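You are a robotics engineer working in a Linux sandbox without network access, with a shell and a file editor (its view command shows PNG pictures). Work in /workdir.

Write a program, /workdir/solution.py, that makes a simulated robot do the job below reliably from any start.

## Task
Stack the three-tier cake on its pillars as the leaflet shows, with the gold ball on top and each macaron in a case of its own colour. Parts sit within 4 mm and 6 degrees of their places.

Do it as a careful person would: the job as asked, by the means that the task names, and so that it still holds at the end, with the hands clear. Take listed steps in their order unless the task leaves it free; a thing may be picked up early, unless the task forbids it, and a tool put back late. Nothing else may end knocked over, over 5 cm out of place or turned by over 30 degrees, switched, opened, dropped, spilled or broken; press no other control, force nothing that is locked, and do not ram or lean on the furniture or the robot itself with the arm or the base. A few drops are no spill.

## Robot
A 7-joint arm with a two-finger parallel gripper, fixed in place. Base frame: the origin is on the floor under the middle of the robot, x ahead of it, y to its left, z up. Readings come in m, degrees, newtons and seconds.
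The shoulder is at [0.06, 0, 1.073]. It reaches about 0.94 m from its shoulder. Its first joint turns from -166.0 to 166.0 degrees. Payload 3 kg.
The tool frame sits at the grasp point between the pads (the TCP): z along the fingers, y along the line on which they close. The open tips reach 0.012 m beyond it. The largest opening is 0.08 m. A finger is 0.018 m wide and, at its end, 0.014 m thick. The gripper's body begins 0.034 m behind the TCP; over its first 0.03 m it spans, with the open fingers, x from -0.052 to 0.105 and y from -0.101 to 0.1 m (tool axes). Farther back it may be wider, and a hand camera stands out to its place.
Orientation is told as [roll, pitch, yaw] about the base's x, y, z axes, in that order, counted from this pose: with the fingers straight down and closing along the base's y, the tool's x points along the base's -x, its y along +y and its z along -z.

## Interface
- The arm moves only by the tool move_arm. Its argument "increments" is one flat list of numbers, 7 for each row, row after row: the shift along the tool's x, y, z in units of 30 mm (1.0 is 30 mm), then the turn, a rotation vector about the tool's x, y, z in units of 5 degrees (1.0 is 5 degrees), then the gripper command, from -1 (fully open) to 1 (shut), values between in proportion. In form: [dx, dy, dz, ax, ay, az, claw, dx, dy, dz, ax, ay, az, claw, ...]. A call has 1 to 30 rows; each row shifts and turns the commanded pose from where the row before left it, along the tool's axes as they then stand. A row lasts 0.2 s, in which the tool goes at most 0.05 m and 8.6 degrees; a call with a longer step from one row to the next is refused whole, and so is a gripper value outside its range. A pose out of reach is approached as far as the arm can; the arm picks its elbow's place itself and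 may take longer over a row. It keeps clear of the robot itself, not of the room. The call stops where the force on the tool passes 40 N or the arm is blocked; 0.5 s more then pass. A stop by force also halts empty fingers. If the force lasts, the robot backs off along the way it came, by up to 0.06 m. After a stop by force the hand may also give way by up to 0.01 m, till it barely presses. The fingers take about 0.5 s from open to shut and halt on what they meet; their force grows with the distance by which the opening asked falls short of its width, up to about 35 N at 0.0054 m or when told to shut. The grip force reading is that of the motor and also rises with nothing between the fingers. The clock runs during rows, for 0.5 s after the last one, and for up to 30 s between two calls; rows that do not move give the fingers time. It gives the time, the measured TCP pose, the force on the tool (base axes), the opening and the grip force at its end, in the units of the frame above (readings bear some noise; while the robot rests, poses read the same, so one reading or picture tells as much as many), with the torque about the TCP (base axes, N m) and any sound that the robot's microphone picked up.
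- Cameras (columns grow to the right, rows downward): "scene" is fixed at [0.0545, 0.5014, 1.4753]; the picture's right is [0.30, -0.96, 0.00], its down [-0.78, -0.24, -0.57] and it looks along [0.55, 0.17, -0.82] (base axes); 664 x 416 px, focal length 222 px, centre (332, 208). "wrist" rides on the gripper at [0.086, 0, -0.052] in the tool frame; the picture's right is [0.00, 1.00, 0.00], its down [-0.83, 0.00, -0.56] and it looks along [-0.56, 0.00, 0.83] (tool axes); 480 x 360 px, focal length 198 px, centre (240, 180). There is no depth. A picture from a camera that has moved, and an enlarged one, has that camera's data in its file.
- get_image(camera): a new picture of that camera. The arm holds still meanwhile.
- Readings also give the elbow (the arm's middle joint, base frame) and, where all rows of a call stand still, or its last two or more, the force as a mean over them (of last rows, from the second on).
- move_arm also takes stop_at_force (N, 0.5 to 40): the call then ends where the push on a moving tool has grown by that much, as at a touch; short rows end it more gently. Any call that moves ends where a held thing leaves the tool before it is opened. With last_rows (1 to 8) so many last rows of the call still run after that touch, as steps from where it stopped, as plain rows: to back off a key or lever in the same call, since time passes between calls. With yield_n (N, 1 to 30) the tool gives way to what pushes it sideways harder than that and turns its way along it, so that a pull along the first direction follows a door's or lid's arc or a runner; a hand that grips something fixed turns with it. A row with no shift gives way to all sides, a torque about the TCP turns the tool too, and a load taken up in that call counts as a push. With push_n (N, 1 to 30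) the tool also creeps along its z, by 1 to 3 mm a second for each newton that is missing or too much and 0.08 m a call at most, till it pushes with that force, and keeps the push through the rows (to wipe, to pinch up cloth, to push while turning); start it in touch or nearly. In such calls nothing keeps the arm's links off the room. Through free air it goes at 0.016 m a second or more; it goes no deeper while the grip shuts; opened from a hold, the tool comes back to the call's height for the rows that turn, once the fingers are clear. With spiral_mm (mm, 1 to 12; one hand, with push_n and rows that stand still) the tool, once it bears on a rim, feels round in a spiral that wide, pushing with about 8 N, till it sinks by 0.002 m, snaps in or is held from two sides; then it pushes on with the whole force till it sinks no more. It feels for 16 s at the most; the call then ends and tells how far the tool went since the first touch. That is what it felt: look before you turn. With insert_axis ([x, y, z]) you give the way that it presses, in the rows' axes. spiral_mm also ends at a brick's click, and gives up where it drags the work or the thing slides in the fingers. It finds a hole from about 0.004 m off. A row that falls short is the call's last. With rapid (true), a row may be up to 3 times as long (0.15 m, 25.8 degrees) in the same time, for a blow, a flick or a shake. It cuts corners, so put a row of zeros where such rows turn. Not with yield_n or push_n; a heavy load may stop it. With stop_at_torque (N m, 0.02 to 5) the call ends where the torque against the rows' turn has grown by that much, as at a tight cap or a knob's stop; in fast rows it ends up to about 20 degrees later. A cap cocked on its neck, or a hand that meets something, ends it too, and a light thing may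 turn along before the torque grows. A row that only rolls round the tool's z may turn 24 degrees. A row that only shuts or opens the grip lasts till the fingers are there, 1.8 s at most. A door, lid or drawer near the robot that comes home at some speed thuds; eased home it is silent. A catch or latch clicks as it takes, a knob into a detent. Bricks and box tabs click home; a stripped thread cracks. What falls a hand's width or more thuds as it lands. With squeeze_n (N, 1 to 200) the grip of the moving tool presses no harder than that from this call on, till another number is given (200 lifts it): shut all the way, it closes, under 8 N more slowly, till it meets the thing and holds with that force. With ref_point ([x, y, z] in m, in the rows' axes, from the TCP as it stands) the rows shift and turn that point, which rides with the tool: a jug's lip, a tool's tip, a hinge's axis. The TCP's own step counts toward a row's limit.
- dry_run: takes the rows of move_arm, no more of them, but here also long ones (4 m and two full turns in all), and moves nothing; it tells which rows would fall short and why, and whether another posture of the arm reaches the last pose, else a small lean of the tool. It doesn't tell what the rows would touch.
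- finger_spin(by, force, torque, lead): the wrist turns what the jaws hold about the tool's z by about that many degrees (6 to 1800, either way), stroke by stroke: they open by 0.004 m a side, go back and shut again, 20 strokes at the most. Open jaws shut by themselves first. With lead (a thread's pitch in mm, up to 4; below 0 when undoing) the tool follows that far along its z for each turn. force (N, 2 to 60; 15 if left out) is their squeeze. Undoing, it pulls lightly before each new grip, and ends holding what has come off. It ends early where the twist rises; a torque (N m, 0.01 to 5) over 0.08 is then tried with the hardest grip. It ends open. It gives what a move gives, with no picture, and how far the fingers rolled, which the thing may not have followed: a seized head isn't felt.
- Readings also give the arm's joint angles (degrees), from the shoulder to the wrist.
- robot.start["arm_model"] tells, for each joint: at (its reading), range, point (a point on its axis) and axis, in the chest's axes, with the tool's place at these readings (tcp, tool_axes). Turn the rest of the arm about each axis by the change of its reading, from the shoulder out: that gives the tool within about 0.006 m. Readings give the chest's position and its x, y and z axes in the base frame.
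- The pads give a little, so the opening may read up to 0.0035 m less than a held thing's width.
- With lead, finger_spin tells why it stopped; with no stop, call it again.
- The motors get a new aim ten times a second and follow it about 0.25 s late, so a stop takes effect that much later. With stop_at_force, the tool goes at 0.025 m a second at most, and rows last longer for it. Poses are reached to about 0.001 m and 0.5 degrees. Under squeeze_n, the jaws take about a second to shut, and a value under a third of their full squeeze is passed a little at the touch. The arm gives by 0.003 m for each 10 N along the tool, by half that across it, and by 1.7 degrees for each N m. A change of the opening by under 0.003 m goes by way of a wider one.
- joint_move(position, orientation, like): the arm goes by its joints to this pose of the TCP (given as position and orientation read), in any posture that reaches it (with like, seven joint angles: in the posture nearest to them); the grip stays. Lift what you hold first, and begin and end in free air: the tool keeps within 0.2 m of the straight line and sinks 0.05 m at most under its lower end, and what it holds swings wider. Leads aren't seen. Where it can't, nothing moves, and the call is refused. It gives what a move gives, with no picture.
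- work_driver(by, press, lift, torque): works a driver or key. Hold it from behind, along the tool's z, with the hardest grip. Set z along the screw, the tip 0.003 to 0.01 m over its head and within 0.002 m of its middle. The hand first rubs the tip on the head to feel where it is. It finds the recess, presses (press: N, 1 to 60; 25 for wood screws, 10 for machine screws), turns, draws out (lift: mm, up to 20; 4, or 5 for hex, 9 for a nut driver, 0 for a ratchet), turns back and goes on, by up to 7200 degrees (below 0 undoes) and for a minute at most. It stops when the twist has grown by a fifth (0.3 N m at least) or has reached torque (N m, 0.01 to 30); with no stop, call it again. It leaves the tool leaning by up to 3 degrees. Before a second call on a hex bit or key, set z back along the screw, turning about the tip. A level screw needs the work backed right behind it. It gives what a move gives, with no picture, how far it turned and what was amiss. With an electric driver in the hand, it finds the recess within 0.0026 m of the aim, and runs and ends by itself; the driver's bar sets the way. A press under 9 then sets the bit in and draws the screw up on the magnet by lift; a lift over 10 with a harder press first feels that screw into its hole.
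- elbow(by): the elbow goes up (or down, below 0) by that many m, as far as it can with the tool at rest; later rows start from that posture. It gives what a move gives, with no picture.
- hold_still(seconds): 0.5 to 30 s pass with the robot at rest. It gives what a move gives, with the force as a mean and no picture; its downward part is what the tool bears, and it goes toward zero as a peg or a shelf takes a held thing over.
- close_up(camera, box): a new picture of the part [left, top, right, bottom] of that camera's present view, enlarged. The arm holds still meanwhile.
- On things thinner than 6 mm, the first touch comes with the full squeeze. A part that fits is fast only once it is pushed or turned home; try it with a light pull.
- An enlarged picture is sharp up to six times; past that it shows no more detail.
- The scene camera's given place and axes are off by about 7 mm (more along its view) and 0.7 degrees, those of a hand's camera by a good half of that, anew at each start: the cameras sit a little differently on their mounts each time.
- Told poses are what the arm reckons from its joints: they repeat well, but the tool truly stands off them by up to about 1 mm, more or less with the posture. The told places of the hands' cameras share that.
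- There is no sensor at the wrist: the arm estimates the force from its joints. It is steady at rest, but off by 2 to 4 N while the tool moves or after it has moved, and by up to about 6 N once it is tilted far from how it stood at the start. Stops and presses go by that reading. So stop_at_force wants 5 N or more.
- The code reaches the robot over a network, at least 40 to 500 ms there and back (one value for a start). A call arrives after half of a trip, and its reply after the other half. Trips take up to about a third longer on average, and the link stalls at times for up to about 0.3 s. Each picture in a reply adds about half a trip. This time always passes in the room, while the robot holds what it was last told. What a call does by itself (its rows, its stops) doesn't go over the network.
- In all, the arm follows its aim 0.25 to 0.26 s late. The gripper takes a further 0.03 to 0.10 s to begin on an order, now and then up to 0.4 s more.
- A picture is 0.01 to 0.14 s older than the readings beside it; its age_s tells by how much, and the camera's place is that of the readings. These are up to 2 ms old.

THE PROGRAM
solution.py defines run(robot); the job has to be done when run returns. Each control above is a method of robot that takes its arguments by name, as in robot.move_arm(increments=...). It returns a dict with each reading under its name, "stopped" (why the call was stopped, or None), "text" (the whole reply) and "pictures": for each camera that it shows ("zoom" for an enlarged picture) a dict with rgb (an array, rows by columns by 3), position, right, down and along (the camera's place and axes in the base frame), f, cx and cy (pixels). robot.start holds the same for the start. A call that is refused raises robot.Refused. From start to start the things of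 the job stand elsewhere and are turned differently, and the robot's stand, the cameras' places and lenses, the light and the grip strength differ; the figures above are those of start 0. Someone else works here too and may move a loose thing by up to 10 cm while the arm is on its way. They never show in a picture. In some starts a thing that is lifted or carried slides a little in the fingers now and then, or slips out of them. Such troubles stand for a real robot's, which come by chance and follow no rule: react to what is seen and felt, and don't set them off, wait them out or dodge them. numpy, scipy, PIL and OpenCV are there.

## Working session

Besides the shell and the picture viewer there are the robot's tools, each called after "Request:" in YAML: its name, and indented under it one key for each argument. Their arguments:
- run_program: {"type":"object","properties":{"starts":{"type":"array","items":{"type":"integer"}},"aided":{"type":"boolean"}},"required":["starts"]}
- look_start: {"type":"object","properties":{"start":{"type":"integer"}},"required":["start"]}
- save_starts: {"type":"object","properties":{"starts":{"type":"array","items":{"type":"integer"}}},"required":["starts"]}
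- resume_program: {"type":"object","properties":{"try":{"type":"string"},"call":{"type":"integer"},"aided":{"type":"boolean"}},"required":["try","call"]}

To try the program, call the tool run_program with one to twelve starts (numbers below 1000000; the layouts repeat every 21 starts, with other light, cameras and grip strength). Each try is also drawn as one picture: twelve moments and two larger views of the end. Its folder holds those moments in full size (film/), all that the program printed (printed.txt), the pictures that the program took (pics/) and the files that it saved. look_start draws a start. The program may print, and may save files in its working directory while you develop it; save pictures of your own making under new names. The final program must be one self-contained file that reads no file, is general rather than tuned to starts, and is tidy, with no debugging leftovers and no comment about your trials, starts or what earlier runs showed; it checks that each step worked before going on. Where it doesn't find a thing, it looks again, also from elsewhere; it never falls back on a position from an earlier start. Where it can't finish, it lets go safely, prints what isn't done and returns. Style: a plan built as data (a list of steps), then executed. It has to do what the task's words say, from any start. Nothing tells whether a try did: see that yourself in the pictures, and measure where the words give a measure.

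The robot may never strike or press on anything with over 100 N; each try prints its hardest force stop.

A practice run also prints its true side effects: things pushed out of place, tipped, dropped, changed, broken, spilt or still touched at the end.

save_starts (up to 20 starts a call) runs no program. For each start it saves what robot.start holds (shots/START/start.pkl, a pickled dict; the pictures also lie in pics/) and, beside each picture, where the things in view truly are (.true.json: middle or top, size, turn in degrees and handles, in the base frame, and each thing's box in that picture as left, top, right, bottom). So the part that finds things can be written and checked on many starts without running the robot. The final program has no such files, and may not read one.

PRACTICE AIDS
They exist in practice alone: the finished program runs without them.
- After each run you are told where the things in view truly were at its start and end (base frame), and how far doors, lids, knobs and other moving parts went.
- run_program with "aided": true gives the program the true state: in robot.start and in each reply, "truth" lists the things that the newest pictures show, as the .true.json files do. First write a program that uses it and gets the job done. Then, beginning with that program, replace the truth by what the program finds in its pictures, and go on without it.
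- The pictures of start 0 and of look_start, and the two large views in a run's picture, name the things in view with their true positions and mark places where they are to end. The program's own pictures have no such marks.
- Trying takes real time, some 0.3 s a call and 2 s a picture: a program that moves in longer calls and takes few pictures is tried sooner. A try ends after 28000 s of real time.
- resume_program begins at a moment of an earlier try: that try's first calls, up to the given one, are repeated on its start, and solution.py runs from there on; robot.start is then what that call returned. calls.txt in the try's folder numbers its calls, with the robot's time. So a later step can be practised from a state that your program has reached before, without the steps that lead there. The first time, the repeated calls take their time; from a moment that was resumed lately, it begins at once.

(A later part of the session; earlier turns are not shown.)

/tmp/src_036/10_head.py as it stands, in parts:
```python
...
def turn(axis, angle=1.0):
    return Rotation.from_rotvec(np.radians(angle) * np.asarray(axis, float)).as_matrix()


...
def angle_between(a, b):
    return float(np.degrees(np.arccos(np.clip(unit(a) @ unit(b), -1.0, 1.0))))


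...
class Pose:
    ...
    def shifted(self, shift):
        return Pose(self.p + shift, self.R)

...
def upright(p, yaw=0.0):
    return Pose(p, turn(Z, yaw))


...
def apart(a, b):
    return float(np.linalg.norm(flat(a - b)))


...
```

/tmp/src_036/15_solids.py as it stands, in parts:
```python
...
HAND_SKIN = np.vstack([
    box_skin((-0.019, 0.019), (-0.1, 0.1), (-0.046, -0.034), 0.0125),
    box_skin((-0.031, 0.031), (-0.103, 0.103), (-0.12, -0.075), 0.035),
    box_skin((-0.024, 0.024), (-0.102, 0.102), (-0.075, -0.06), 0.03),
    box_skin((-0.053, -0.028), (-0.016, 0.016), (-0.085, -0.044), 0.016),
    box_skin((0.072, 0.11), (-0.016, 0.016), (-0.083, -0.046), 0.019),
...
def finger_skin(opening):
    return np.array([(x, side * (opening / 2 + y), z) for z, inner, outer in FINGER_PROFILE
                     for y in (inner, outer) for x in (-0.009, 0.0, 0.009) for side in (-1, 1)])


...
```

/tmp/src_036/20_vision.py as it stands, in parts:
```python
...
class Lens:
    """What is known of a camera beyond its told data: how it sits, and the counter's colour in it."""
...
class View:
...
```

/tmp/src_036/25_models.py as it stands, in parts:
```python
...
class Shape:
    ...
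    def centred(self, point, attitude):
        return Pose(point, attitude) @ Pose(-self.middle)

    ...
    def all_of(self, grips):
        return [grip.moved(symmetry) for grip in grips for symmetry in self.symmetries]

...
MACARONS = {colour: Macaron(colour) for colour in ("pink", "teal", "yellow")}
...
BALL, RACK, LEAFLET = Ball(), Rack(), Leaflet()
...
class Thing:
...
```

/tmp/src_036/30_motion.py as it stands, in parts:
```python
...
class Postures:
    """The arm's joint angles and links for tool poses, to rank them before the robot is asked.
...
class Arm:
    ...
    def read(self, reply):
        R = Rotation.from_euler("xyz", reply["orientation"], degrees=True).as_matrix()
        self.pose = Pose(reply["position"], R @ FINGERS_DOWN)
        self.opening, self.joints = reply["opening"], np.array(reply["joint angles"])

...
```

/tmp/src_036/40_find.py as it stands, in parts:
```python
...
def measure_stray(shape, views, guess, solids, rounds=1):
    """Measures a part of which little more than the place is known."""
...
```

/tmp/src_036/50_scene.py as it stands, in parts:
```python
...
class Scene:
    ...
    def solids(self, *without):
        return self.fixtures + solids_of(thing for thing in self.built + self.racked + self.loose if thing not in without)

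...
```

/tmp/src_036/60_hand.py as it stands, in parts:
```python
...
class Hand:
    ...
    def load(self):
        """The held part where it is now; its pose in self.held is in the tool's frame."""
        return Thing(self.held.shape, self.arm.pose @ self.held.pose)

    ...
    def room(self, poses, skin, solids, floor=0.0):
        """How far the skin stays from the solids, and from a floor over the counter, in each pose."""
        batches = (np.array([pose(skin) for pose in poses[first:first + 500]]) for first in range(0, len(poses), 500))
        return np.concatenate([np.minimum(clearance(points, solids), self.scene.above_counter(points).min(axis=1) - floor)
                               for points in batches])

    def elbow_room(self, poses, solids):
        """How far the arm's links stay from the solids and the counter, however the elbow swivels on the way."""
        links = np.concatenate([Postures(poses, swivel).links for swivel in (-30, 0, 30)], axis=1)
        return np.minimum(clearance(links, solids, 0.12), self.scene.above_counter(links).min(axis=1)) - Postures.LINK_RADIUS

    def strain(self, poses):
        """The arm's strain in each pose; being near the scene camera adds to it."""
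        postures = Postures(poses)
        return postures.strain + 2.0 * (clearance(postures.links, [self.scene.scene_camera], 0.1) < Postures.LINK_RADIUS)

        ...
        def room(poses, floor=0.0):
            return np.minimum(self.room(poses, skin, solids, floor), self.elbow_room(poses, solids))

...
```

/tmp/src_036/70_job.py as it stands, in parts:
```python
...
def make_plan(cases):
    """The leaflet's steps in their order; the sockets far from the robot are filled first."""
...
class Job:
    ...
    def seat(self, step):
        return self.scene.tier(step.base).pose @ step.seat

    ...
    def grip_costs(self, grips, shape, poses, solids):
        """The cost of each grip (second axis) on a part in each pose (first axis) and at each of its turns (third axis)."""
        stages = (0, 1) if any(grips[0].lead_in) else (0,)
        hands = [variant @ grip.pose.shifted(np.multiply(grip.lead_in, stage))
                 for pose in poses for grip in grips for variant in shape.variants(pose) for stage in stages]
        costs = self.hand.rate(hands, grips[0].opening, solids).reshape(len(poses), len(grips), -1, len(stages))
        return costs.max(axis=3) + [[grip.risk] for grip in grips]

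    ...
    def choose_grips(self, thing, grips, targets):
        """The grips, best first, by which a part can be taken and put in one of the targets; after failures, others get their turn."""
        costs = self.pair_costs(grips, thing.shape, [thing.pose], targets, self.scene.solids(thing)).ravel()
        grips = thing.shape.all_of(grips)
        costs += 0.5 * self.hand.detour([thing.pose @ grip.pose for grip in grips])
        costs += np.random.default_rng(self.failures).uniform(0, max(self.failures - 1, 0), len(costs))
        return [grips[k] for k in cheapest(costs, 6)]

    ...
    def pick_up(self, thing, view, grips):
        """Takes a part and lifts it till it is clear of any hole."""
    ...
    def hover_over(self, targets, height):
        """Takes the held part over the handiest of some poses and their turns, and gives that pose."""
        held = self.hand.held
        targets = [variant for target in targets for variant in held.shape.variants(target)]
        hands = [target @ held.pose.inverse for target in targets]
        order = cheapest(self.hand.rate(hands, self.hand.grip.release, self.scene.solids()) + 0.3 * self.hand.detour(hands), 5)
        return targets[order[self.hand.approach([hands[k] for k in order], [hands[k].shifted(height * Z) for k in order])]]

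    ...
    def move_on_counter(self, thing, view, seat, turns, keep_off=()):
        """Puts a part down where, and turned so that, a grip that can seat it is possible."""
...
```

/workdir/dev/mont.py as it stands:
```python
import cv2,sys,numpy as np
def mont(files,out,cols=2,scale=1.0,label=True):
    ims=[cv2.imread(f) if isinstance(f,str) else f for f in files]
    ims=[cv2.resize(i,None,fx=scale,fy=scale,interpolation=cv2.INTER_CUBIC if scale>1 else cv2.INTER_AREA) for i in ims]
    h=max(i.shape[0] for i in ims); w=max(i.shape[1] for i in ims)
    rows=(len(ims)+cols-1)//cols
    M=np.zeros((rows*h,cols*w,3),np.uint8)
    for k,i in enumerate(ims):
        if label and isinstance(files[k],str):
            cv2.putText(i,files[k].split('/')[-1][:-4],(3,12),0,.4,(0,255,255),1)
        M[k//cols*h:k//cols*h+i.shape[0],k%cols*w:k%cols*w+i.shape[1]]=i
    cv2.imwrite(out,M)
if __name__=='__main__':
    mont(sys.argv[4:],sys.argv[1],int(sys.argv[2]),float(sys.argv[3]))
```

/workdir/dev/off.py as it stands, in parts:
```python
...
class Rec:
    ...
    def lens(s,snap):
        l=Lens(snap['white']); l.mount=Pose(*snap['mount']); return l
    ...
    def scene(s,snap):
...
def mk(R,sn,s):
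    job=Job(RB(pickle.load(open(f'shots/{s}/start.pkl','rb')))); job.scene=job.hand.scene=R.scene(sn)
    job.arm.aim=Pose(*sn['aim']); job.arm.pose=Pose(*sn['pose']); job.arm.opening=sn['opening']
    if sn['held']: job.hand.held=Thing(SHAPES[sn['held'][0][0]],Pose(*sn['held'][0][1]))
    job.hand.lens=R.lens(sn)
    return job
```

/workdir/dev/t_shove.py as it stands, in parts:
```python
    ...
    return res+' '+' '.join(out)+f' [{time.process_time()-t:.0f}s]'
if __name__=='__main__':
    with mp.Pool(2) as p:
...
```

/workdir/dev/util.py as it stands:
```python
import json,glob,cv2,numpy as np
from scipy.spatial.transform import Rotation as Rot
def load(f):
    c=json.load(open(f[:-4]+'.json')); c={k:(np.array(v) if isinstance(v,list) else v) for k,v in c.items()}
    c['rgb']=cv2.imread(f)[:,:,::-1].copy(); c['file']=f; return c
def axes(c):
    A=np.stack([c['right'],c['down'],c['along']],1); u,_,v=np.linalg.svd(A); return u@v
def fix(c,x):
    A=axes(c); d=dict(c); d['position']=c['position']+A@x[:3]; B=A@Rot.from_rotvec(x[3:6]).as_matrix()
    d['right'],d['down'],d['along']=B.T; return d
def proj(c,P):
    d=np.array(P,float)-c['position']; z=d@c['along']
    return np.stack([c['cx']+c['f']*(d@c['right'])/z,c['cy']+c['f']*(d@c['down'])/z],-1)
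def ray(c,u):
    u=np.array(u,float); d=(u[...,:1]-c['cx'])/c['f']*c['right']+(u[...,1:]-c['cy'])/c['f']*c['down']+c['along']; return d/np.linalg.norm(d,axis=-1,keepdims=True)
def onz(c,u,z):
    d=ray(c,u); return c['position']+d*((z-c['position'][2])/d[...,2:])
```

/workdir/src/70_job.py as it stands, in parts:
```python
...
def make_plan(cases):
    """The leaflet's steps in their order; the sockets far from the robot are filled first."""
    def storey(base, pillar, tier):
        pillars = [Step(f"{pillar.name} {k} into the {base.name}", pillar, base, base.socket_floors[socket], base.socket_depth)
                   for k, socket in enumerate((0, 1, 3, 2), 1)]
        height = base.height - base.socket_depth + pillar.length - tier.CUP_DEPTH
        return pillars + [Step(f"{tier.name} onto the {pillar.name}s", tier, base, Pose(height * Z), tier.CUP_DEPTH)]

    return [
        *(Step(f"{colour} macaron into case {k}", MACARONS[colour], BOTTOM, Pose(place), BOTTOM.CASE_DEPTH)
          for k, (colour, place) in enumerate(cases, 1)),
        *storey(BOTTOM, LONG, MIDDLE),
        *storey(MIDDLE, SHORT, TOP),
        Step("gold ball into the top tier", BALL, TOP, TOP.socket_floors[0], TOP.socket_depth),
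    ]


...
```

View /tmp/m.png

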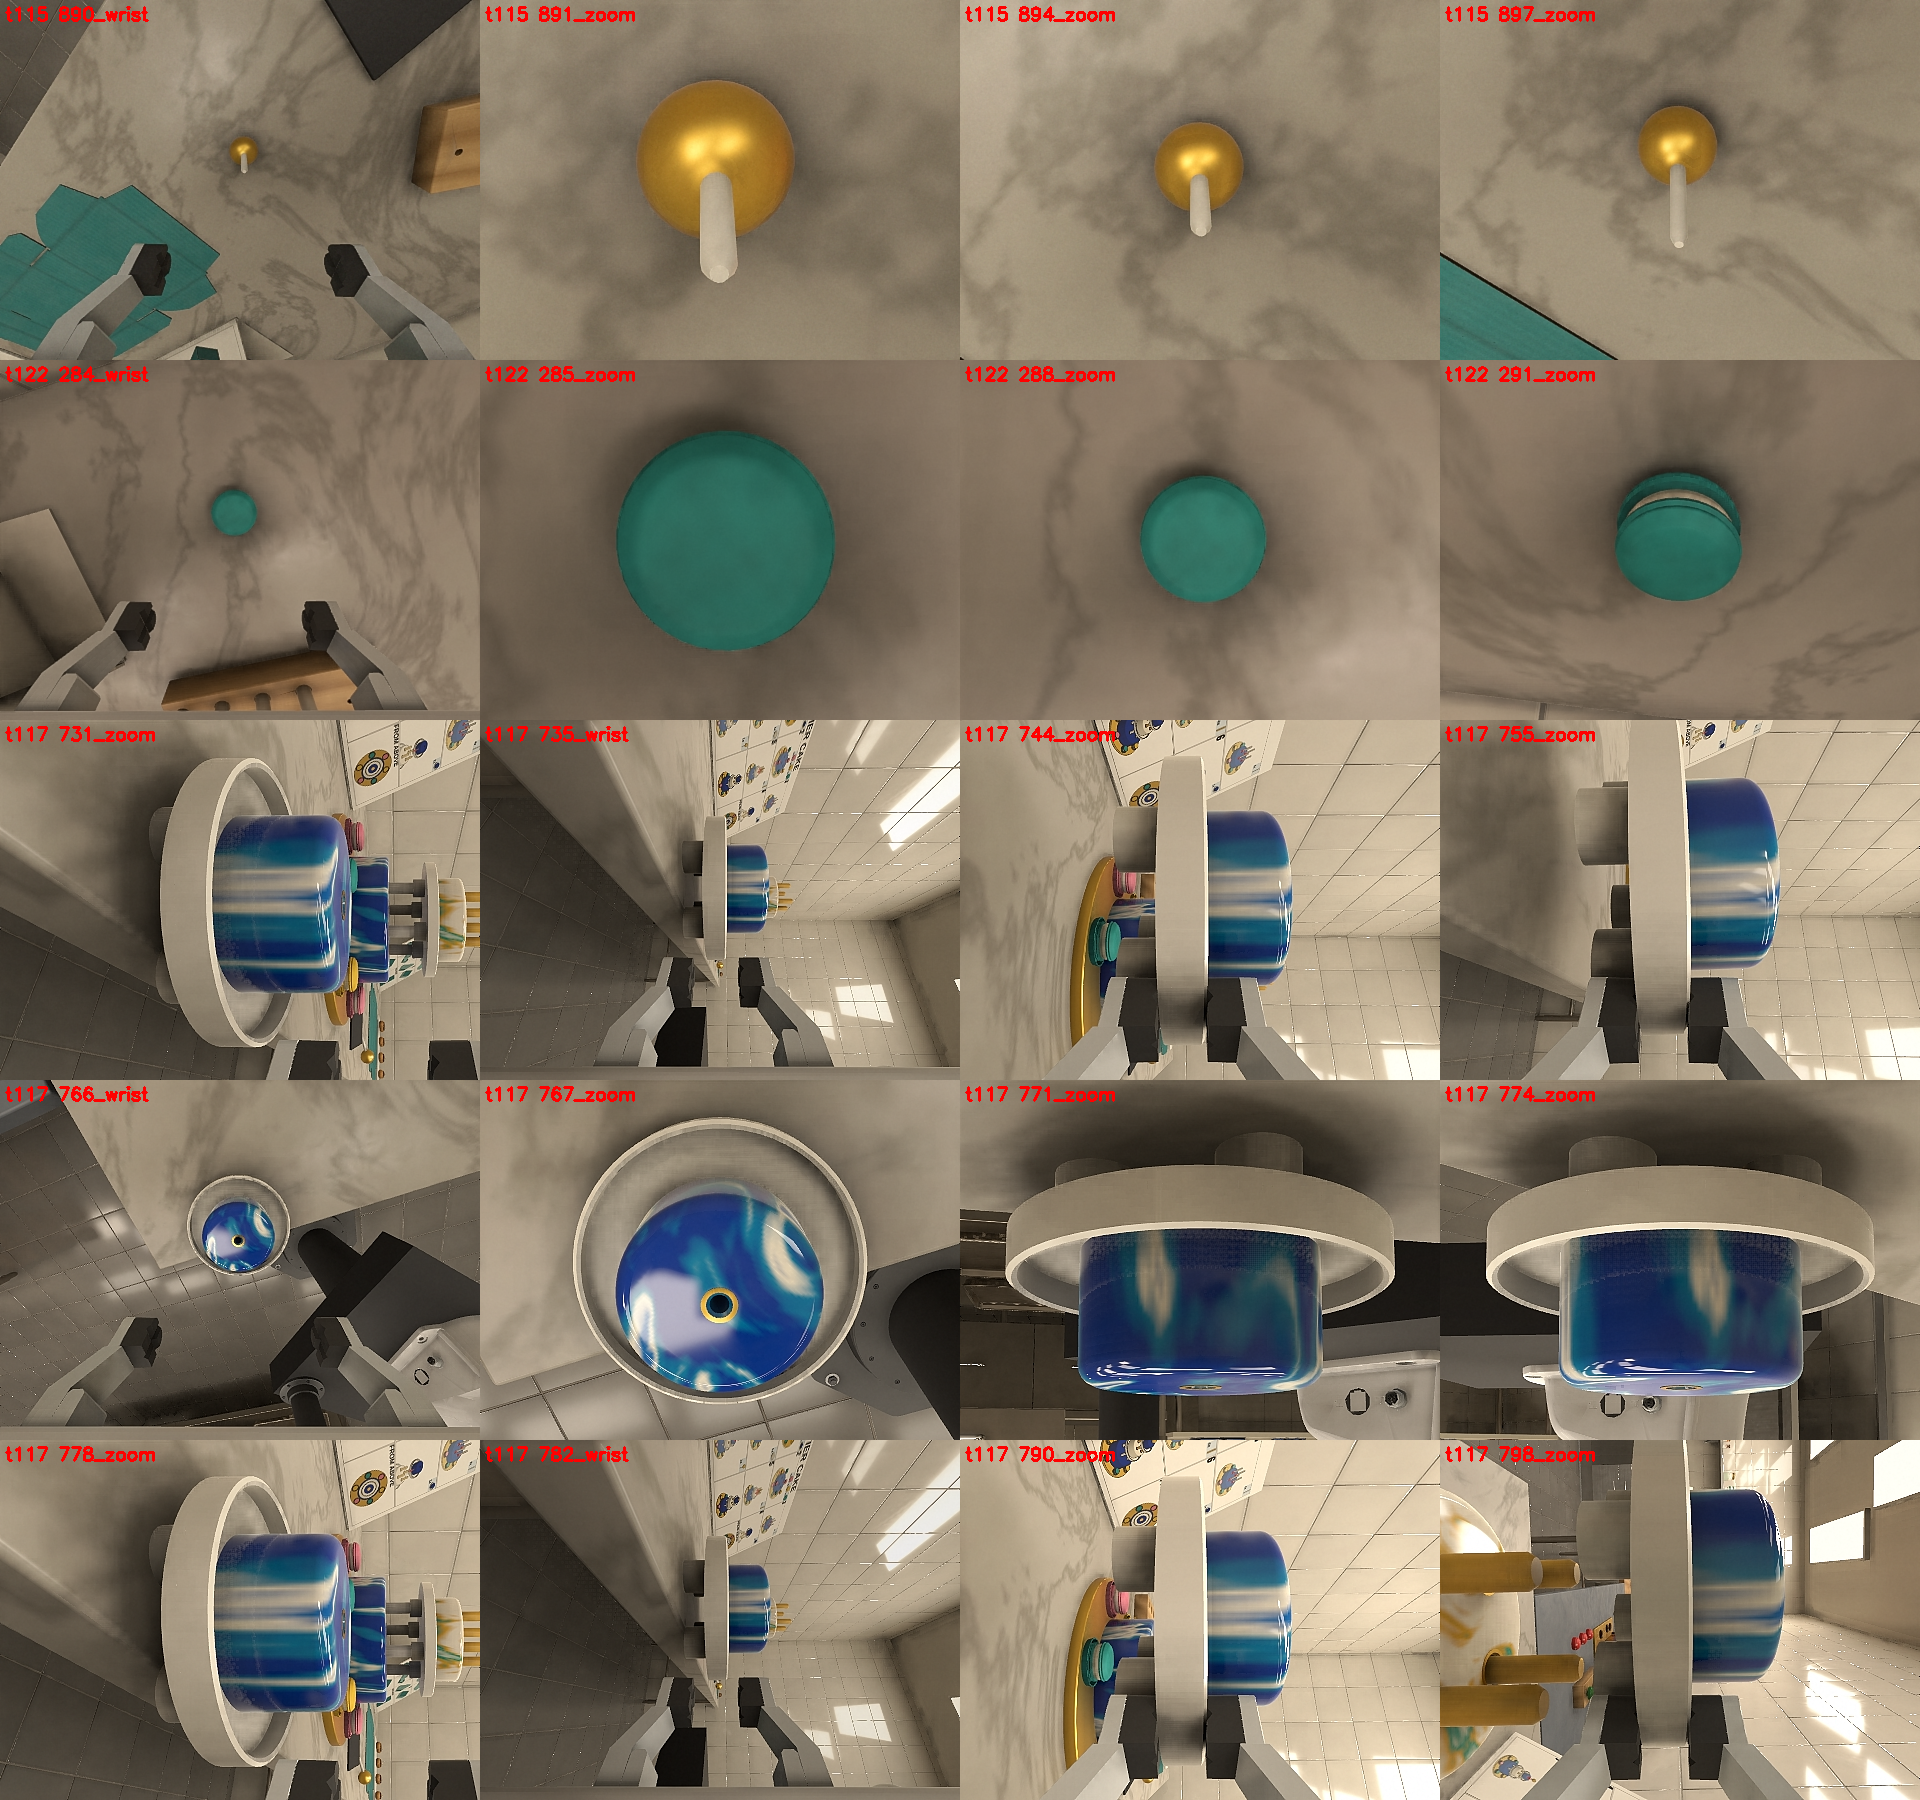

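View /workdir/runs/036_start117/film.png

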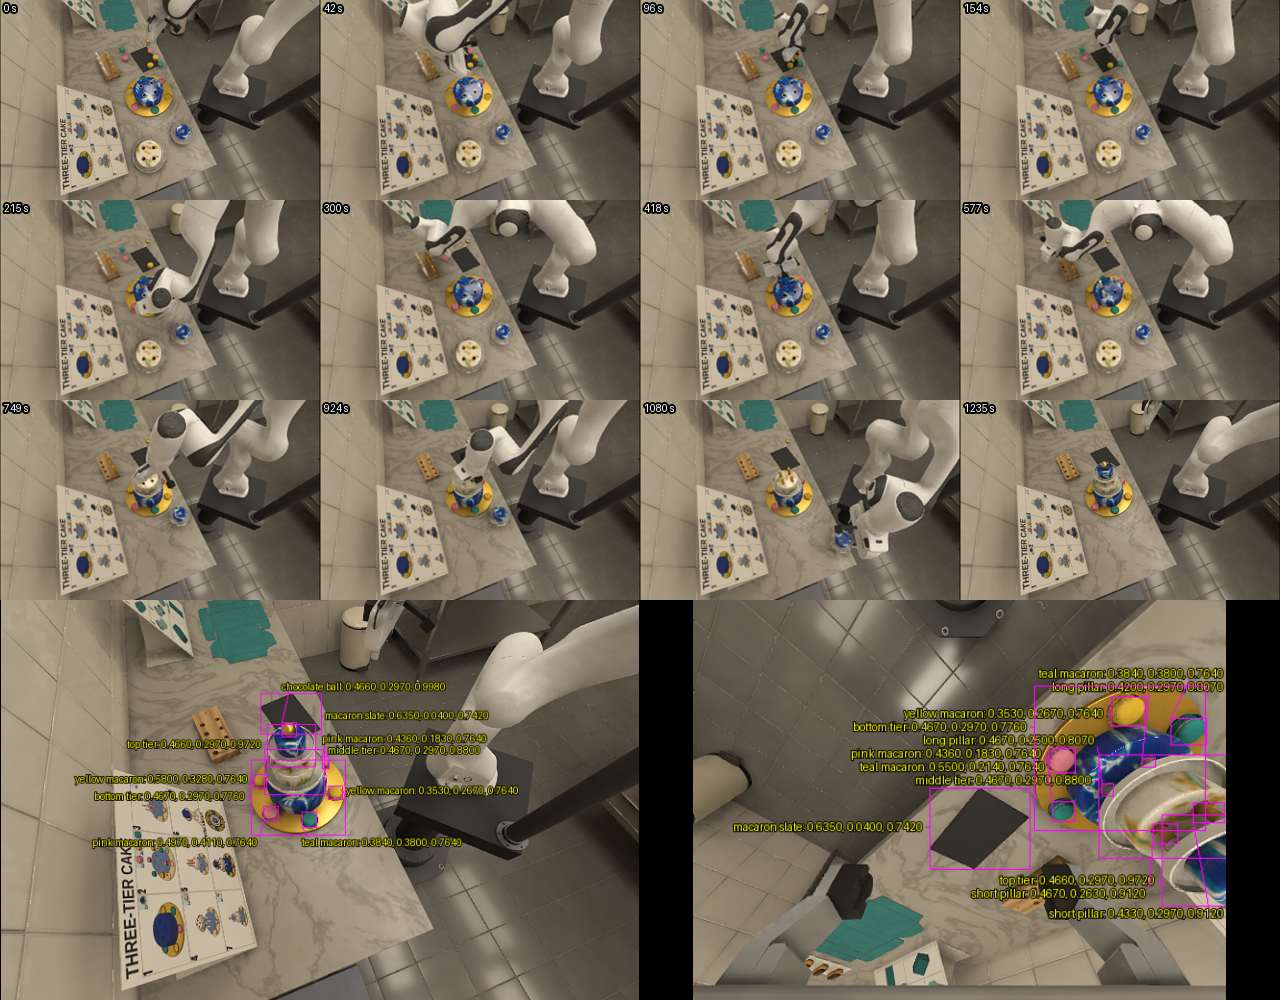

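```bash
cd /workdir; cat > dev/t_carry.py <<'EOF'
exec(open('/workdir/dev/off.py').read())
np.set_printoptions(precision=0,suppress=True)
for d in sorted(glob.glob('runs/027*')+glob.glob('runs/030*')):
    R=Rec(d)
    for k,it in enumerate(R.items):
        if it['name']=='measure_held' and 'tier' in it['after']['held'][0][0] and it['after']['pose'][0][2]>.8 and apart(it['after']['pose'][0],it['after']['built'][0][1][0])>.15:
            sn=it['after']; job=mk(R,sn,6); h=job.hand; h.arm.can_follow=lambda p:True; h.arm.move=lambda p,*a,**k:res.append(p); h.settle=lambda:None; h.unbend=lambda:False
            sh=h.held.shape; h.grip=sh.grips[0]; res=[]
            step=[s for s in make_plan([]) if s.shape is sh][0]; t=time.process_time()
            try: job.hover_over([job.seat(step)],step.depth+sh.headroom)
            except Trouble as e: print(d,e); continue
            P=Postures(res[0]); q=P.angles
            print(d[5:],sh.name[:3],'q4min %.0f q6max %.0f'%(q[:,3].min(),q[:,5].max()),'strain %.1f ends %.1f %.1f'%(P.strain.max(),P.strain[0],P.strain[-1]),'end',q[-1],len(q),'%.1fs'%(time.process_time()-t))
EOF
OMP_NUM_THREADS=1 python3 dev/t_carry.py
```

```text
027_start10 mid q4min 47 q6max 159 strain 0.8 ends 0.7 0.8 end [ 22.  25.   0. 135.  96.  88. -71.] 44 0.2s
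027_start10 mid q4min 78 q6max 145 strain 0.8 ends 0.7 0.8 end [ 22.  25.   0. 135.  96.  88. -71.] 45 0.4s
027_start10 top q4min 75 q6max 128 strain 1.0 ends 0.9 0.3 end [  77.   50.    0.   75.  -58.  127. -134.] 26 0.2s
027_start11 mid q4min 69 q6max 131 strain 0.7 ends 0.7 0.2 end [ 71.  60.   0.  69. -47. 130.  56.] 29 0.1s
027_start11 top q4min 78 q6max 133 strain 0.7 ends 0.6 0.2 end [  71.   48.    0.   78.  -51.  133. -129.] 31 0.2s
027_start12 mid q4min 81 q6max 123 strain 0.5 ends 0.5 0.2 end [ 63.  54.   0.  81. -51. 122.  57.] 32 0.1s
027_start12 top q4min 57 q6max 161 strain 1.3 ends 0.5 0.2 end [ 15.  53.   0.  67.  48. 138. -50.] 43 0.2s
027_start13 mid q4min 61 q6max 152 strain 0.9 ends 0.7 0.9 end [ 26.  19.   0. 147. 101.  88. -76.] 43 0.2s
027_start13 top q4min 78 q6max 131 strain 0.6 ends 0.4 0.2 end [  83.   48.    0.   78.  -52.  131. -130.] 25 0.2s
027_start14 mid q4min 76 q6max 127 strain 0.6 ends 0.6 0.2 end [  67.   57.    0.   76.  -49.  126. -124.] 31 0.1s
027_start14 top q4min 85 q6max 128 strain 0.8 ends 0.6 0.2 end [  67.   43.    0.   85.  -52.  128. -129.] 34 0.2s
027_start15 mid q4min 56 q6max 137 strain 0.8 ends 0.8 0.3 end [  75.   67.    0.   56.  -46.  137. -127.] 28 0.1s
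027_start15 top q4min 68 q6max 158 strain 1.2 ends 0.7 0.3 end [ 24.  31.   0. 107.  62. 113. -54.] 44 0.3s
027_start16 mid q4min 78 q6max 126 strain 0.7 ends 0.6 0.2 end [  68.   56.    0.   78.  -49.  125. -123.] 31 0.1s
027_start16 top q4min 73 q6max 156 strain 1.2 ends 0.5 0.3 end [ 15.  39.   0.  94.  55. 123. -52.] 43 0.2s
027_start18 mid q4min 73 q6max 147 strain 1.0 ends 0.6 0.9 end [ 29.  23.   0. 138. 103.  86. -72.] 44 0.4s
027_start18 top q4min 66 q6max 131 strain 1.1 ends 0.9 0.3 end [  81.   55.    0.   66.  -59.  131. -137.] 25 0.2s
030_start100 mid q4min 77 q6max 125 strain 0.8 ends 0.8 0.2 end [  68.   56.    0.   77.  -49.  125. -123.] 22 0.1s
030_start100 top q4min 40 q6max 170 strain 1.7 ends 0.8 0.2 end [ 19.  50.   0.  74.  50. 135. -51.] 38 0.2s
030_start101 mid q4min 57 q6max 137 strain 0.7 ends 0.7 0.3 end [  75.   67.    0.   57.  -46.  136. -127.] 22 0.1s
030_start101 top q4min 105 q6max 115 strain 0.7 ends 0.7 0.3 end [  82.   32.    0.  105.  -61.  115. -128.] 24 0.1s
030_start102 mid q4min 59 q6max 154 strain 1.1 ends 0.7 0.9 end [ 29.  23.   0. 139. 104.  85. -73.] 44 0.3s
030_start102 top q4min 66 q6max 131 strain 0.9 ends 0.9 0.3 end [  81.   55.    0.   66.  -58.  131. -137.] 22 0.1s
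030_start103 mid q4min 44 q6max 161 strain 0.9 ends 0.9 0.7 end [ 16.  27.   0. 132.  91.  90. -69.] 42 0.2s
030_start103 top q4min 86 q6max 121 strain 0.9 ends 0.9 0.3 end [  73.   43.    0.   86.  -60.  121. -132.] 22 0.1s
030_start20 mid q4min 74 q6max 147 strain 0.8 ends 0.8 0.8 end [ 22.  25.   0. 136.  97.  88. -71.] 44 0.3s
030_start20 top q4min 77 q6max 126 strain 1.3 ends 1.3 0.3 end [  77.   49.    0.   77.  -59.  126. -135.] 24 0.1s
030_start89 mid q4min 74 q6max 148 strain 1.2 ends 0.7 0.9 end [ 26.  19.   0. 147. 101.  88. -76.] 44 0.3s
030_start89 top q4min 112 q6max 109 strain 0.7 ends 0.7 0.4 end [  89.   28.    0.  112.  -66.  109. -126.] 23 0.1s
030_start93 mid q4min 51 q6max 158 strain 1.2 ends 1.0 1.0 end [ 36.  22.   0. 140. 110.  84. -74.] 46 0.3s
030_start93 top q4min 79 q6max 122 strain 1.1 ends 1.1 0.3 end [  87.   48.    0.   79.  -63.  122. -135.] 21 0.1s
030_start94 mid q4min 73 q6max 148 strain 0.8 ends 0.8 0.8 end [ 22.  25.   0. 136.  97.  88. -71.] 45 0.3s
030_start94 top q4min 76 q6max 126 strain 0.8 ends 0.8 0.3 end [  77.   49.    0.   76.  -59.  126. -134.] 25 0.1s
030_start96 mid q4min 84 q6max 121 strain 0.7 ends 0.7 0.2 end [  63.   52.    0.   84.  -52.  121. -123.] 22 0.1s
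030_start96 top q4min 68 q6max 154 strain 0.7 ends 0.7 0.2 end [ 15.  53.   0.  68.  49. 138. -50.] 42 0.4s
030_start97 mid q4min 73 q6max 148 strain 1.1 ends 0.7 0.9 end [ 26.  19.   0. 146. 101.  88. -76.] 44 0.3s
030_start97 top q4min 98 q6max 118 strain 0.7 ends 0.7 0.3 end [  86.   36.    0.   98.  -59.  118. -128.] 24 0.1s
030_start99 mid q4min 58 q6max 136 strain 0.7 ends 0.7 0.2 end [  76.   66.    0.   58.  -46.  136. -126.] 22 0.1s
030_start99 top q4min 120 q6max 105 strain 0.8 ends 0.8 0.4 end [  85.   23.    0.  120.  -70.  105. -125.] 23 0.1s
```

```bash
cd /workdir; cat > dev/t_fail.py <<'EOF'
exec(open('/workdir/dev/off.py').read())
import os
np.set_printoptions(precision=2,suppress=True)
def scene_of(run,label):
    R=Rec(run); it=[i for i in R.items if i['name']=='locate' and i['args'][0][1]==label][-1]
    return mk(R,it['before'],6)
def report(job,thing,seat):
    sh=thing.shape; so=job.scene.solids(thing); h=job.hand
    for nm,G in (('grips',sh.grips),('spare',sh.spare_grips)):
        c=job.grip_costs(G,sh,[thing.pose],so); poses=[thing.pose@g.pose for g in sh.all_of(G)]
        st=np.isfinite(h.strain(poses)); f=h.room(poses,finger_skin(G[0].opening),so,-.001)>.001; b=h.room(poses,HAND_SKIN,so)>.003; e=h.elbow_room(poses,so)>.005
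        print(nm,'finite',np.isfinite(c).sum(),'of',c.size,'strain',st.sum(),'&finger',(st&f).sum(),'&hand',(st&b).sum(),'&elbow',(st&e).sum(),'f&b',(f&b).sum())
    job.pick_up=lambda t,v,g:print('PICK',len(g),'lean %.0f'%angle_between((t.pose@g[0].pose).axis,-Z),Postures([t.pose@g[0].pose]).angles[0].round()); job.put_down=lambda p:print('PUT',p[0].p); job.push=lambda t,v,p,g:print('PUSH',p.p)
    t=time.process_time()
    if g:=job.choose_grips(thing,sh.grips,[seat]): job.pick_up(thing,None,g)
    else:
        try: job.move_on_counter(thing,None,seat,range(0,360,30))
        except Trouble as e: print('TROUBLE',e)
    print('%.0fs'%(time.process_time()-t))
if __name__=='__main__':
    job=scene_of('runs/030_start94','gold ball'); sc=job.scene
    F=sorted(glob.glob('runs/036_start115/pics/*.png'),key=lambda f:int(os.path.basename(f).split('_')[0]))
    w=util.load(F[-4]); lens=Lens(np.median(w['rgb'].reshape(-1,3),axis=0)); lens.mount=Pose(); V=[View(util.load(f),lens,.08) for f in F[-2:]]
    pose,s=measure_stray(BALL,V,BALL.centred(np.array([.756,.036,.756]),turn(Y,150)),[],3); print(pose(BALL.middle),pose(.036*Z),pose.axis,pose.lean,s)
    th=Thing(BALL,pose.shifted((sc.counter+.016-pose(BALL.middle)[2])*Z)); sc.loose=[th]
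    report(job,th,job.seat(make_plan([])[-1]))
    R=Rec('runs/030_start101'); it=[i for i in R.items if i['name']=='survey'][0]; job=mk(R,it['after'],6); sc=job.scene
    sc.loose=[t for t in sc.loose if t.shape is not MACARONS['teal']]; th=Thing(MACARONS['teal'],upright([.825,.435,sc.counter])); sc.loose.append(th)
    report(job,th,job.seat(make_plan(sc.cases)[3]))
EOF
OMP_NUM_THREADS=1 python3 dev/t_fail.py
```

```text
[0.76 0.05 0.75] [0.76 0.05 0.77] [-0.    0.01 -1.  ] 179.45672810444643 0.9508196721311475
grips finite 0 of 216 strain 0 &finger 0 &hand 0 &elbow 0 f&b 0
spare finite 0 of 3744 strain 936 &finger 53 &hand 0 &elbow 120 f&b 0
TROUBLE the fingers have no room round it
7s
grips finite 0 of 528 strain 15 &finger 15 &hand 6 &elbow 0 f&b 209
spare finite 0 of 6096 strain 134 &finger 134 &hand 52 &elbow 0 f&b 2441
TROUBLE the fingers have no room round it
12s
```

```bash
cd /workdir; cmp solution.py /tmp/solution_036.py && echo same; wc -l solution.py src/*.py; cat dev/t_fail.py
```

```text
same
  2392 solution.py
   176 src/10_head.py
    77 src/15_solids.py
   298 src/20_vision.py
   426 src/25_models.py
   185 src/30_motion.py
   274 src/40_find.py
   186 src/50_scene.py
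   198 src/60_hand.py
   572 src/70_job.py
  4784 total
exec(open('/workdir/dev/off.py').read())
import os
np.set_printoptions(precision=2,suppress=True)
def scene_of(run,label):
    R=Rec(run); it=[i for i in R.items if i['name']=='locate' and i['args'][0][1]==label][-1]
    return mk(R,it['before'],6)
def report(job,thing,seat):
    sh=thing.shape; so=job.scene.solids(thing); h=job.hand
    for nm,G in (('grips',sh.grips),('spare',sh.spare_grips)):
        c=job.grip_costs(G,sh,[thing.pose],so); poses=[thing.pose@g.pose for g in sh.all_of(G)]
        st=np.isfinite(h.strain(poses)); f=h.room(poses,finger_skin(G[0].opening),so,-.001)>.001; b=h.room(poses,HAND_SKIN,so)>.003; e=h.elbow_room(poses,so)>.005
        print(nm,'finite',np.isfinite(c).sum(),'of',c.size,'strain',st.sum(),'&finger',(st&f).sum(),'&hand',(st&b).sum(),'&elbow',(st&e).sum(),'f&b',(f&b).sum())
    job.pick_up=lambda t,v,g:print('PICK',len(g),'lean %.0f'%angle_between((t.pose@g[0].pose).axis,-Z),Postures([t.pose@g[0].pose]).angles[0].round()); job.put_down=lambda p:print('PUT',p[0].p); job.push=lambda t,v,p,g:print('PUSH',p.p)
    t=time.process_time()
    if g:=job.choose_grips(thing,sh.grips,[seat]): job.pick_up(thing,None,g)
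    else:
        try: job.move_on_counter(thing,None,seat,range(0,360,30))
        except Trouble as e: print('TROUBLE',e)
    print('%.0fs'%(time.process_time()-t))
if __name__=='__main__':
    job=scene_of('runs/030_start94','gold ball'); sc=job.scene
    F=sorted(glob.glob('runs/036_start115/pics/*.png'),key=lambda f:int(os.path.basename(f).split('_')[0]))
    w=util.load(F[-4]); lens=Lens(np.median(w['rgb'].reshape(-1,3),axis=0)); lens.mount=Pose(); V=[View(util.load(f),lens,.08) for f in F[-2:]]
    pose,s=measure_stray(BALL,V,BALL.centred(np.array([.756,.036,.756]),turn(Y,150)),[],3); print(pose(BALL.middle),pose(.036*Z),pose.axis,pose.lean,s)
    th=Thing(BALL,pose.shifted((sc.counter+.016-pose(BALL.middle)[2])*Z)); sc.loose=[th]
    report(job,th,job.seat(make_plan([])[-1]))
    R=Rec('runs/030_start101'); it=[i for i in R.items if i['name']=='survey'][0]; job=mk(R,it['after'],6); sc=job.scene
    sc.loose=[t for t in sc.loose if t.shape is not MACARONS['teal']]; th=Thing(MACARONS['teal'],upright([.825,.435,sc.counter])); sc.loose.append(th)
    report(job,th,job.seat(make_plan(sc.cases)[3]))
```

```bash
cd /workdir; cat src/60*.py
```

```text
# -------------------------------------------------------------------------------------------- hand

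class Hand:
    """Plans and makes the moves of the hand, its camera and what it holds, clear of the scene."""

    def __init__(self, robot, scene):
        self.robot, self.scene, self.arm = robot, scene, Arm(robot)
        self.lens = Lens(np.median(robot.start["pictures"]["wrist"]["rgb"].reshape(-1, 3), axis=0))
        self.held = self.grip = None
        self.barred = []

    @property
    def load(self):
        """The held part where it is now; its pose in self.held is in the tool's frame."""
        return Thing(self.held.shape, self.arm.pose @ self.held.pose)

    def skin(self):
        load = [self.held.pose(self.held.shape.skin)] if self.held else []
        return np.vstack([HAND_SKIN, finger_skin(self.arm.opening)] + load)

    def seen_as(self, shape):
        """What the hand camera sees of a part between the fingers."""
        return Profile(shape) if isinstance(shape, UpperTier) and angle_between(self.arm.pose.axis, -Z) > 60 else shape

    def room(self, poses, skin, solids, floor=0.0):
        """How far the skin stays from the solids, and from a floor over the counter, in each pose."""
        batches = (np.array([pose(skin) for pose in poses[first:first + 500]]) for first in range(0, len(poses), 500))
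        return np.concatenate([np.minimum(clearance(points, solids), self.scene.above_counter(points).min(axis=1) - floor)
                               for points in batches])

    def elbow_room(self, poses, solids):
        """How far the arm's links stay from the solids and the counter, however the elbow swivels on the way."""
        links = np.concatenate([Postures(poses, swivel).links for swivel in (-30, 0, 30)], axis=1)
        return np.minimum(clearance(links, solids, 0.12), self.scene.above_counter(links).min(axis=1)) - Postures.LINK_RADIUS

    def strain(self, poses):
        """The arm's strain in each pose; being near the scene camera adds to it."""
        postures = Postures(poses)
        return postures.strain + 2.0 * (clearance(postures.links, [self.scene.scene_camera], 0.1) < Postures.LINK_RADIUS)

    def rate(self, poses, opening, solids):
        """The cost of working in each pose with the fingers at an opening; poses to which no way was found are barred."""
        places, axes = np.array([pose.p for pose in poses]), np.array([pose.R for pose in poses])
        costs = self.strain(poses) + np.square(np.degrees(np.arccos(np.clip(-axes[:, 2, 2], -1, 1))) / 45)
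        for pose in self.barred:
            costs[(np.linalg.norm(places - pose.p, axis=1) < 0.025) & (np.linalg.norm(axes - pose.R, axis=(1, 2)) < 0.3)] = np.inf
        for gauge, least, ample in ((lambda left: self.room(left, finger_skin(opening), solids, -0.001), 0.001, 0.008),
                                    (lambda left: self.room(left, HAND_SKIN, solids), 0.003, 0.025),
                                    (lambda left: self.elbow_room(left, solids), 0.005, 0.04)):
            left = np.flatnonzero(np.isfinite(costs))
            if len(left):
                room = gauge([poses[k] for k in left])
                costs[left] += np.where(room > least, 3 * np.square(np.maximum(1 - room / ample, 0)), np.inf)
        return costs

    def detour(self, poses):
        """How long the way to each pose is, roughly."""
        q = Postures([self.arm.aim] + poses).angles
        return np.linalg.norm([pose.p - self.arm.aim.p for pose in poses], axis=1) / 0.5 + np.abs(q[1:, 6] - q[0, 6]) / 300

    def routes(self, goal, margin):
        """Ways that clear the scene: the straight one, and the lowest ones up, across and down, some of them bowed."""
        start, skin, solids = self.arm.aim, self.skin(), self.scene.solids()

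        def room(poses, floor=0.0):
            return np.minimum(self.room(poses, skin, solids, floor), self.elbow_room(poses, solids))

        def raised(end, height, pull):
            radius = apart(end.p, SHOULDER)
            outward = np.clip(radius - pull, min(radius, 0.42), max(radius, 0.68)) - radius
            return end.shifted(max(height - end.p[2], 0) * Z + outward * unit(flat(end.p - SHOULDER)))

        ends = np.minimum(room([start, goal]), margin) - 0.003
        direct = line(start, goal)
        distance, angle = start.gap(goal)
        floor, least = (0.0, ends.min()) if distance < 0.03 and angle < 15 else (0.03, margin)
        if room(direct, floor).min() > least:
            yield direct
        for pull in (0.0, 0.08, -0.06, 0.18):
            for height in np.arange(min(start.p[2], goal.p[2]), CEILING + 0.02, 0.02):
                a, b = (raised(end, height, pull) for end in (start, goal))
                legs = line(start, a), line(a, b), line(b, goal)
                if room([a] + legs[1], 0.03).min() > margin and all(room(leg).min() > end for leg, end in zip(legs[::2], ends)):
                    yield legs[0] + legs[1] + legs[2]
                    break

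    def ways(self, goals):
        """The numbers of the goals with ways to them that the arm can follow; ways that strain the wrist come last."""
        for easy, margins in ((True, (0.02, 0.008)), (False, (0.012,))):
            for (number, goal), margin in itertools.product(enumerate(goals), margins):
                for path in self.routes(goal, margin):
                    postures = Postures(path)
                    if postures.bent and np.isfinite(postures.strain).all() == easy and self.arm.can_follow(path):
                        yield number, path

    def travel(self, *goals):
        """Goes to the first of the poses to which there is a way, and gives its number."""
        found = next(self.ways(goals), None) or (self.unbend() and next(self.ways(goals), None))
        if not found:
            raise NoWay("there is no clear way to the next pose")
        self.arm.move(found[1], self.held.shape.speed if self.held else Shape.speed, rest=2)
        self.settle()
        return found[0]

    def approach(self, poses, befores):
        """Goes to before the first of some working poses to which there is a way, and gives its number; else they are barred."""
        try:
            return self.travel(*befores)
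        except NoWay:
            self.barred += poses
            raise

    def swing_to(self, goal):
        """Goes by the joints to a pose in the plain posture, if the hand sweeps through free air; tells whether it did."""
        like = Postures([goal]).angles[0]
        sweep = [self.arm.pose_at(joints) for joints in np.linspace(self.arm.joints, like, 25)]
        room = self.room(sweep, self.skin(), self.scene.solids())
        return room.min() > min(0.04, max(room[0] - 0.002, 0.015)) and self.arm.go_by_joints(goal, like)

    def unbend(self):
        """Takes the wrist out of a backward bend, from which straight ways run into its limits; tells whether it did."""
        here = self.arm.aim
        goals = [Pose(here.p + up * Z + out * heading(azimuth(here.p)), hand_axes(winding(here) + yaw))
                 for up, out, yaw in itertools.product((0.06, 0.14, 0.24), (0.0, -0.08, 0.08), (0, -40, 40))]
        return self.arm.joints[5] < 15 and any(
            self.swing_to(goal) for goal, cost in zip(goals, self.viewing_costs(goals)) if cost < 1.0)

    def settle(self):
        """Brings the arm back to its plain posture; going by the joints does it fully, but sways the tool."""
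        if self.arm.askew and (self.held or not self.swing_to(self.arm.aim)):
            self.arm.raise_elbow()

    def rise(self, height, speed=0.06):
        self.arm.move([self.arm.aim.shifted(min(height, CEILING - self.arm.aim.p[2]) * Z)], speed)

    def come_inland(self):
        """Takes a load well in from the counter's edges, as low as there is room for, so that it isn't carried high beside a drop."""
        scene, solids, skin, path = self.scene, self.scene.solids(), self.skin(), [self.arm.aim]
        while True:
            middle = path[-1](self.held.middle)
            ways = [edge.R[:, 1] for edge in (scene.front, scene.side) if edge.inverse(middle)[1] < scene.SAFE_INLAND]
            if ways and middle[2] < scene.counter + 0.14:
                ways.append(Z)
            steps = [step for step in (path[-1].shifted(0.005 * way) for way in ways) if np.isfinite(self.strain([step])[0])
                     and min(self.room([step], skin, solids)[0], self.elbow_room([step], solids)[0]) > 0.01]
            if not steps:
                break
            path.append(steps[0])
        while len(path) > 2 and not self.arm.can_follow(path):
            path = path[:2 * len(path) // 3]
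        if len(path) > 2:
            self.arm.move(path, 0.08, rest=2)

    def picture(self):
        return View(self.robot.get_image(camera="wrist")["pictures"]["wrist"], self.lens, self.arm.opening)

    def close_up(self, thing, margin=0.014):
        """An enlarged picture of the part of the view that holds a thing."""
        camera = self.arm.pose @ CAMERA @ self.lens.mount
        whole = self.robot.start["pictures"]["wrist"]
        size = np.array(whole["rgb"].shape[1::-1])
        local = camera.inverse(thing.pose(thing.shape.skin))
        pixels = np.clip(size / 2 + whole["f"] * local[:, :2] / np.maximum(local[:, 2:], 0.01), 0, size)
        border = margin * whole["f"] / max(np.median(local[:, 2]), 0.08)
        half = size / 2 * np.clip(((np.ptp(pixels, axis=0) + 2 * border) / size).max(), 1 / 6, 1)
        centre = np.clip((pixels.min(axis=0) + pixels.max(axis=0)) / 2, half, size - half)
        reply = self.robot.close_up(camera="wrist", box=[int(round(v)) for v in (*(centre - half), *(centre + half))])
        return View(reply["pictures"]["zoom"], self.lens, self.arm.opening)

    def viewing_costs(self, poses):
        solids = self.scene.solids()
        room = np.minimum(self.room(poses, self.skin(), solids), self.elbow_room(poses, solids))
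        return np.where((room > 0.022) & (np.array([pose.p[2] for pose in poses]) <= CEILING), self.strain(poses), np.inf)

    def look_at(self, thing, distance=0.22, slant=18.0, avoid=None):
        """Brings the camera to where it has a free view of a thing, if asked from another side than before."""
        point, poses, costs = thing.middle, [], []
        for side, off_axis, steeper, farther in itertools.product(range(-90, 200, 30), (12, 26, 42, 56), (-12, 0, 8), (1.0, 1.35)):
            yaw, angle = azimuth(point) + side, slant + steeper
            back = np.cos(np.radians(angle)) * Z - np.sin(np.radians(angle)) * heading(yaw)
            poses.append(camera_at(point + distance * farther * back, hand_axes(yaw, off_axis - angle)))
            costs.append(abs(steeper) * slant / 700 + farther + abs(off_axis - 26) / 50
                         + (2 * (angle_between(back, avoid - point) < 15) if avoid is not None else 0))
        costs = np.array(costs) + self.detour(poses) + self.viewing_costs(poses)
        marks, others, order = thing.pose(thing.shape.skin[::3]), self.scene.solids(thing), cheapest(costs, 60)
        for k in order:
            costs[k] += 6 * hidden(marks, poses[k](CAMERA.p), others).mean()
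        self.travel(*(poses[k] for k in sorted(order, key=costs.__getitem__)[:5]))

    def view_from_above(self, point, height=0.46, pitch=18):
        """A wide view from over a point, or from as near to it as the arm gets."""
        direction, radius = azimuth(point), np.clip(apart(point, SHOULDER), 0.3, 0.62)
        choices = np.array(list(itertools.product((0.0, -0.04, -0.08, -0.13, 0.05), (0.0, -0.04, 0.04), (0, -30, 30))))
        poses = [camera_at(flat(SHOULDER) + (radius + out) * heading(direction) + (self.scene.counter + height + up) * Z,
                           hand_axes(direction + side, pitch)) for out, up, side in choices]
        self.travel(*(poses[k] for k in cheapest(np.abs(choices) @ [30, 40, 0.05] + self.viewing_costs(poses), 5)))
        return self.picture()
```

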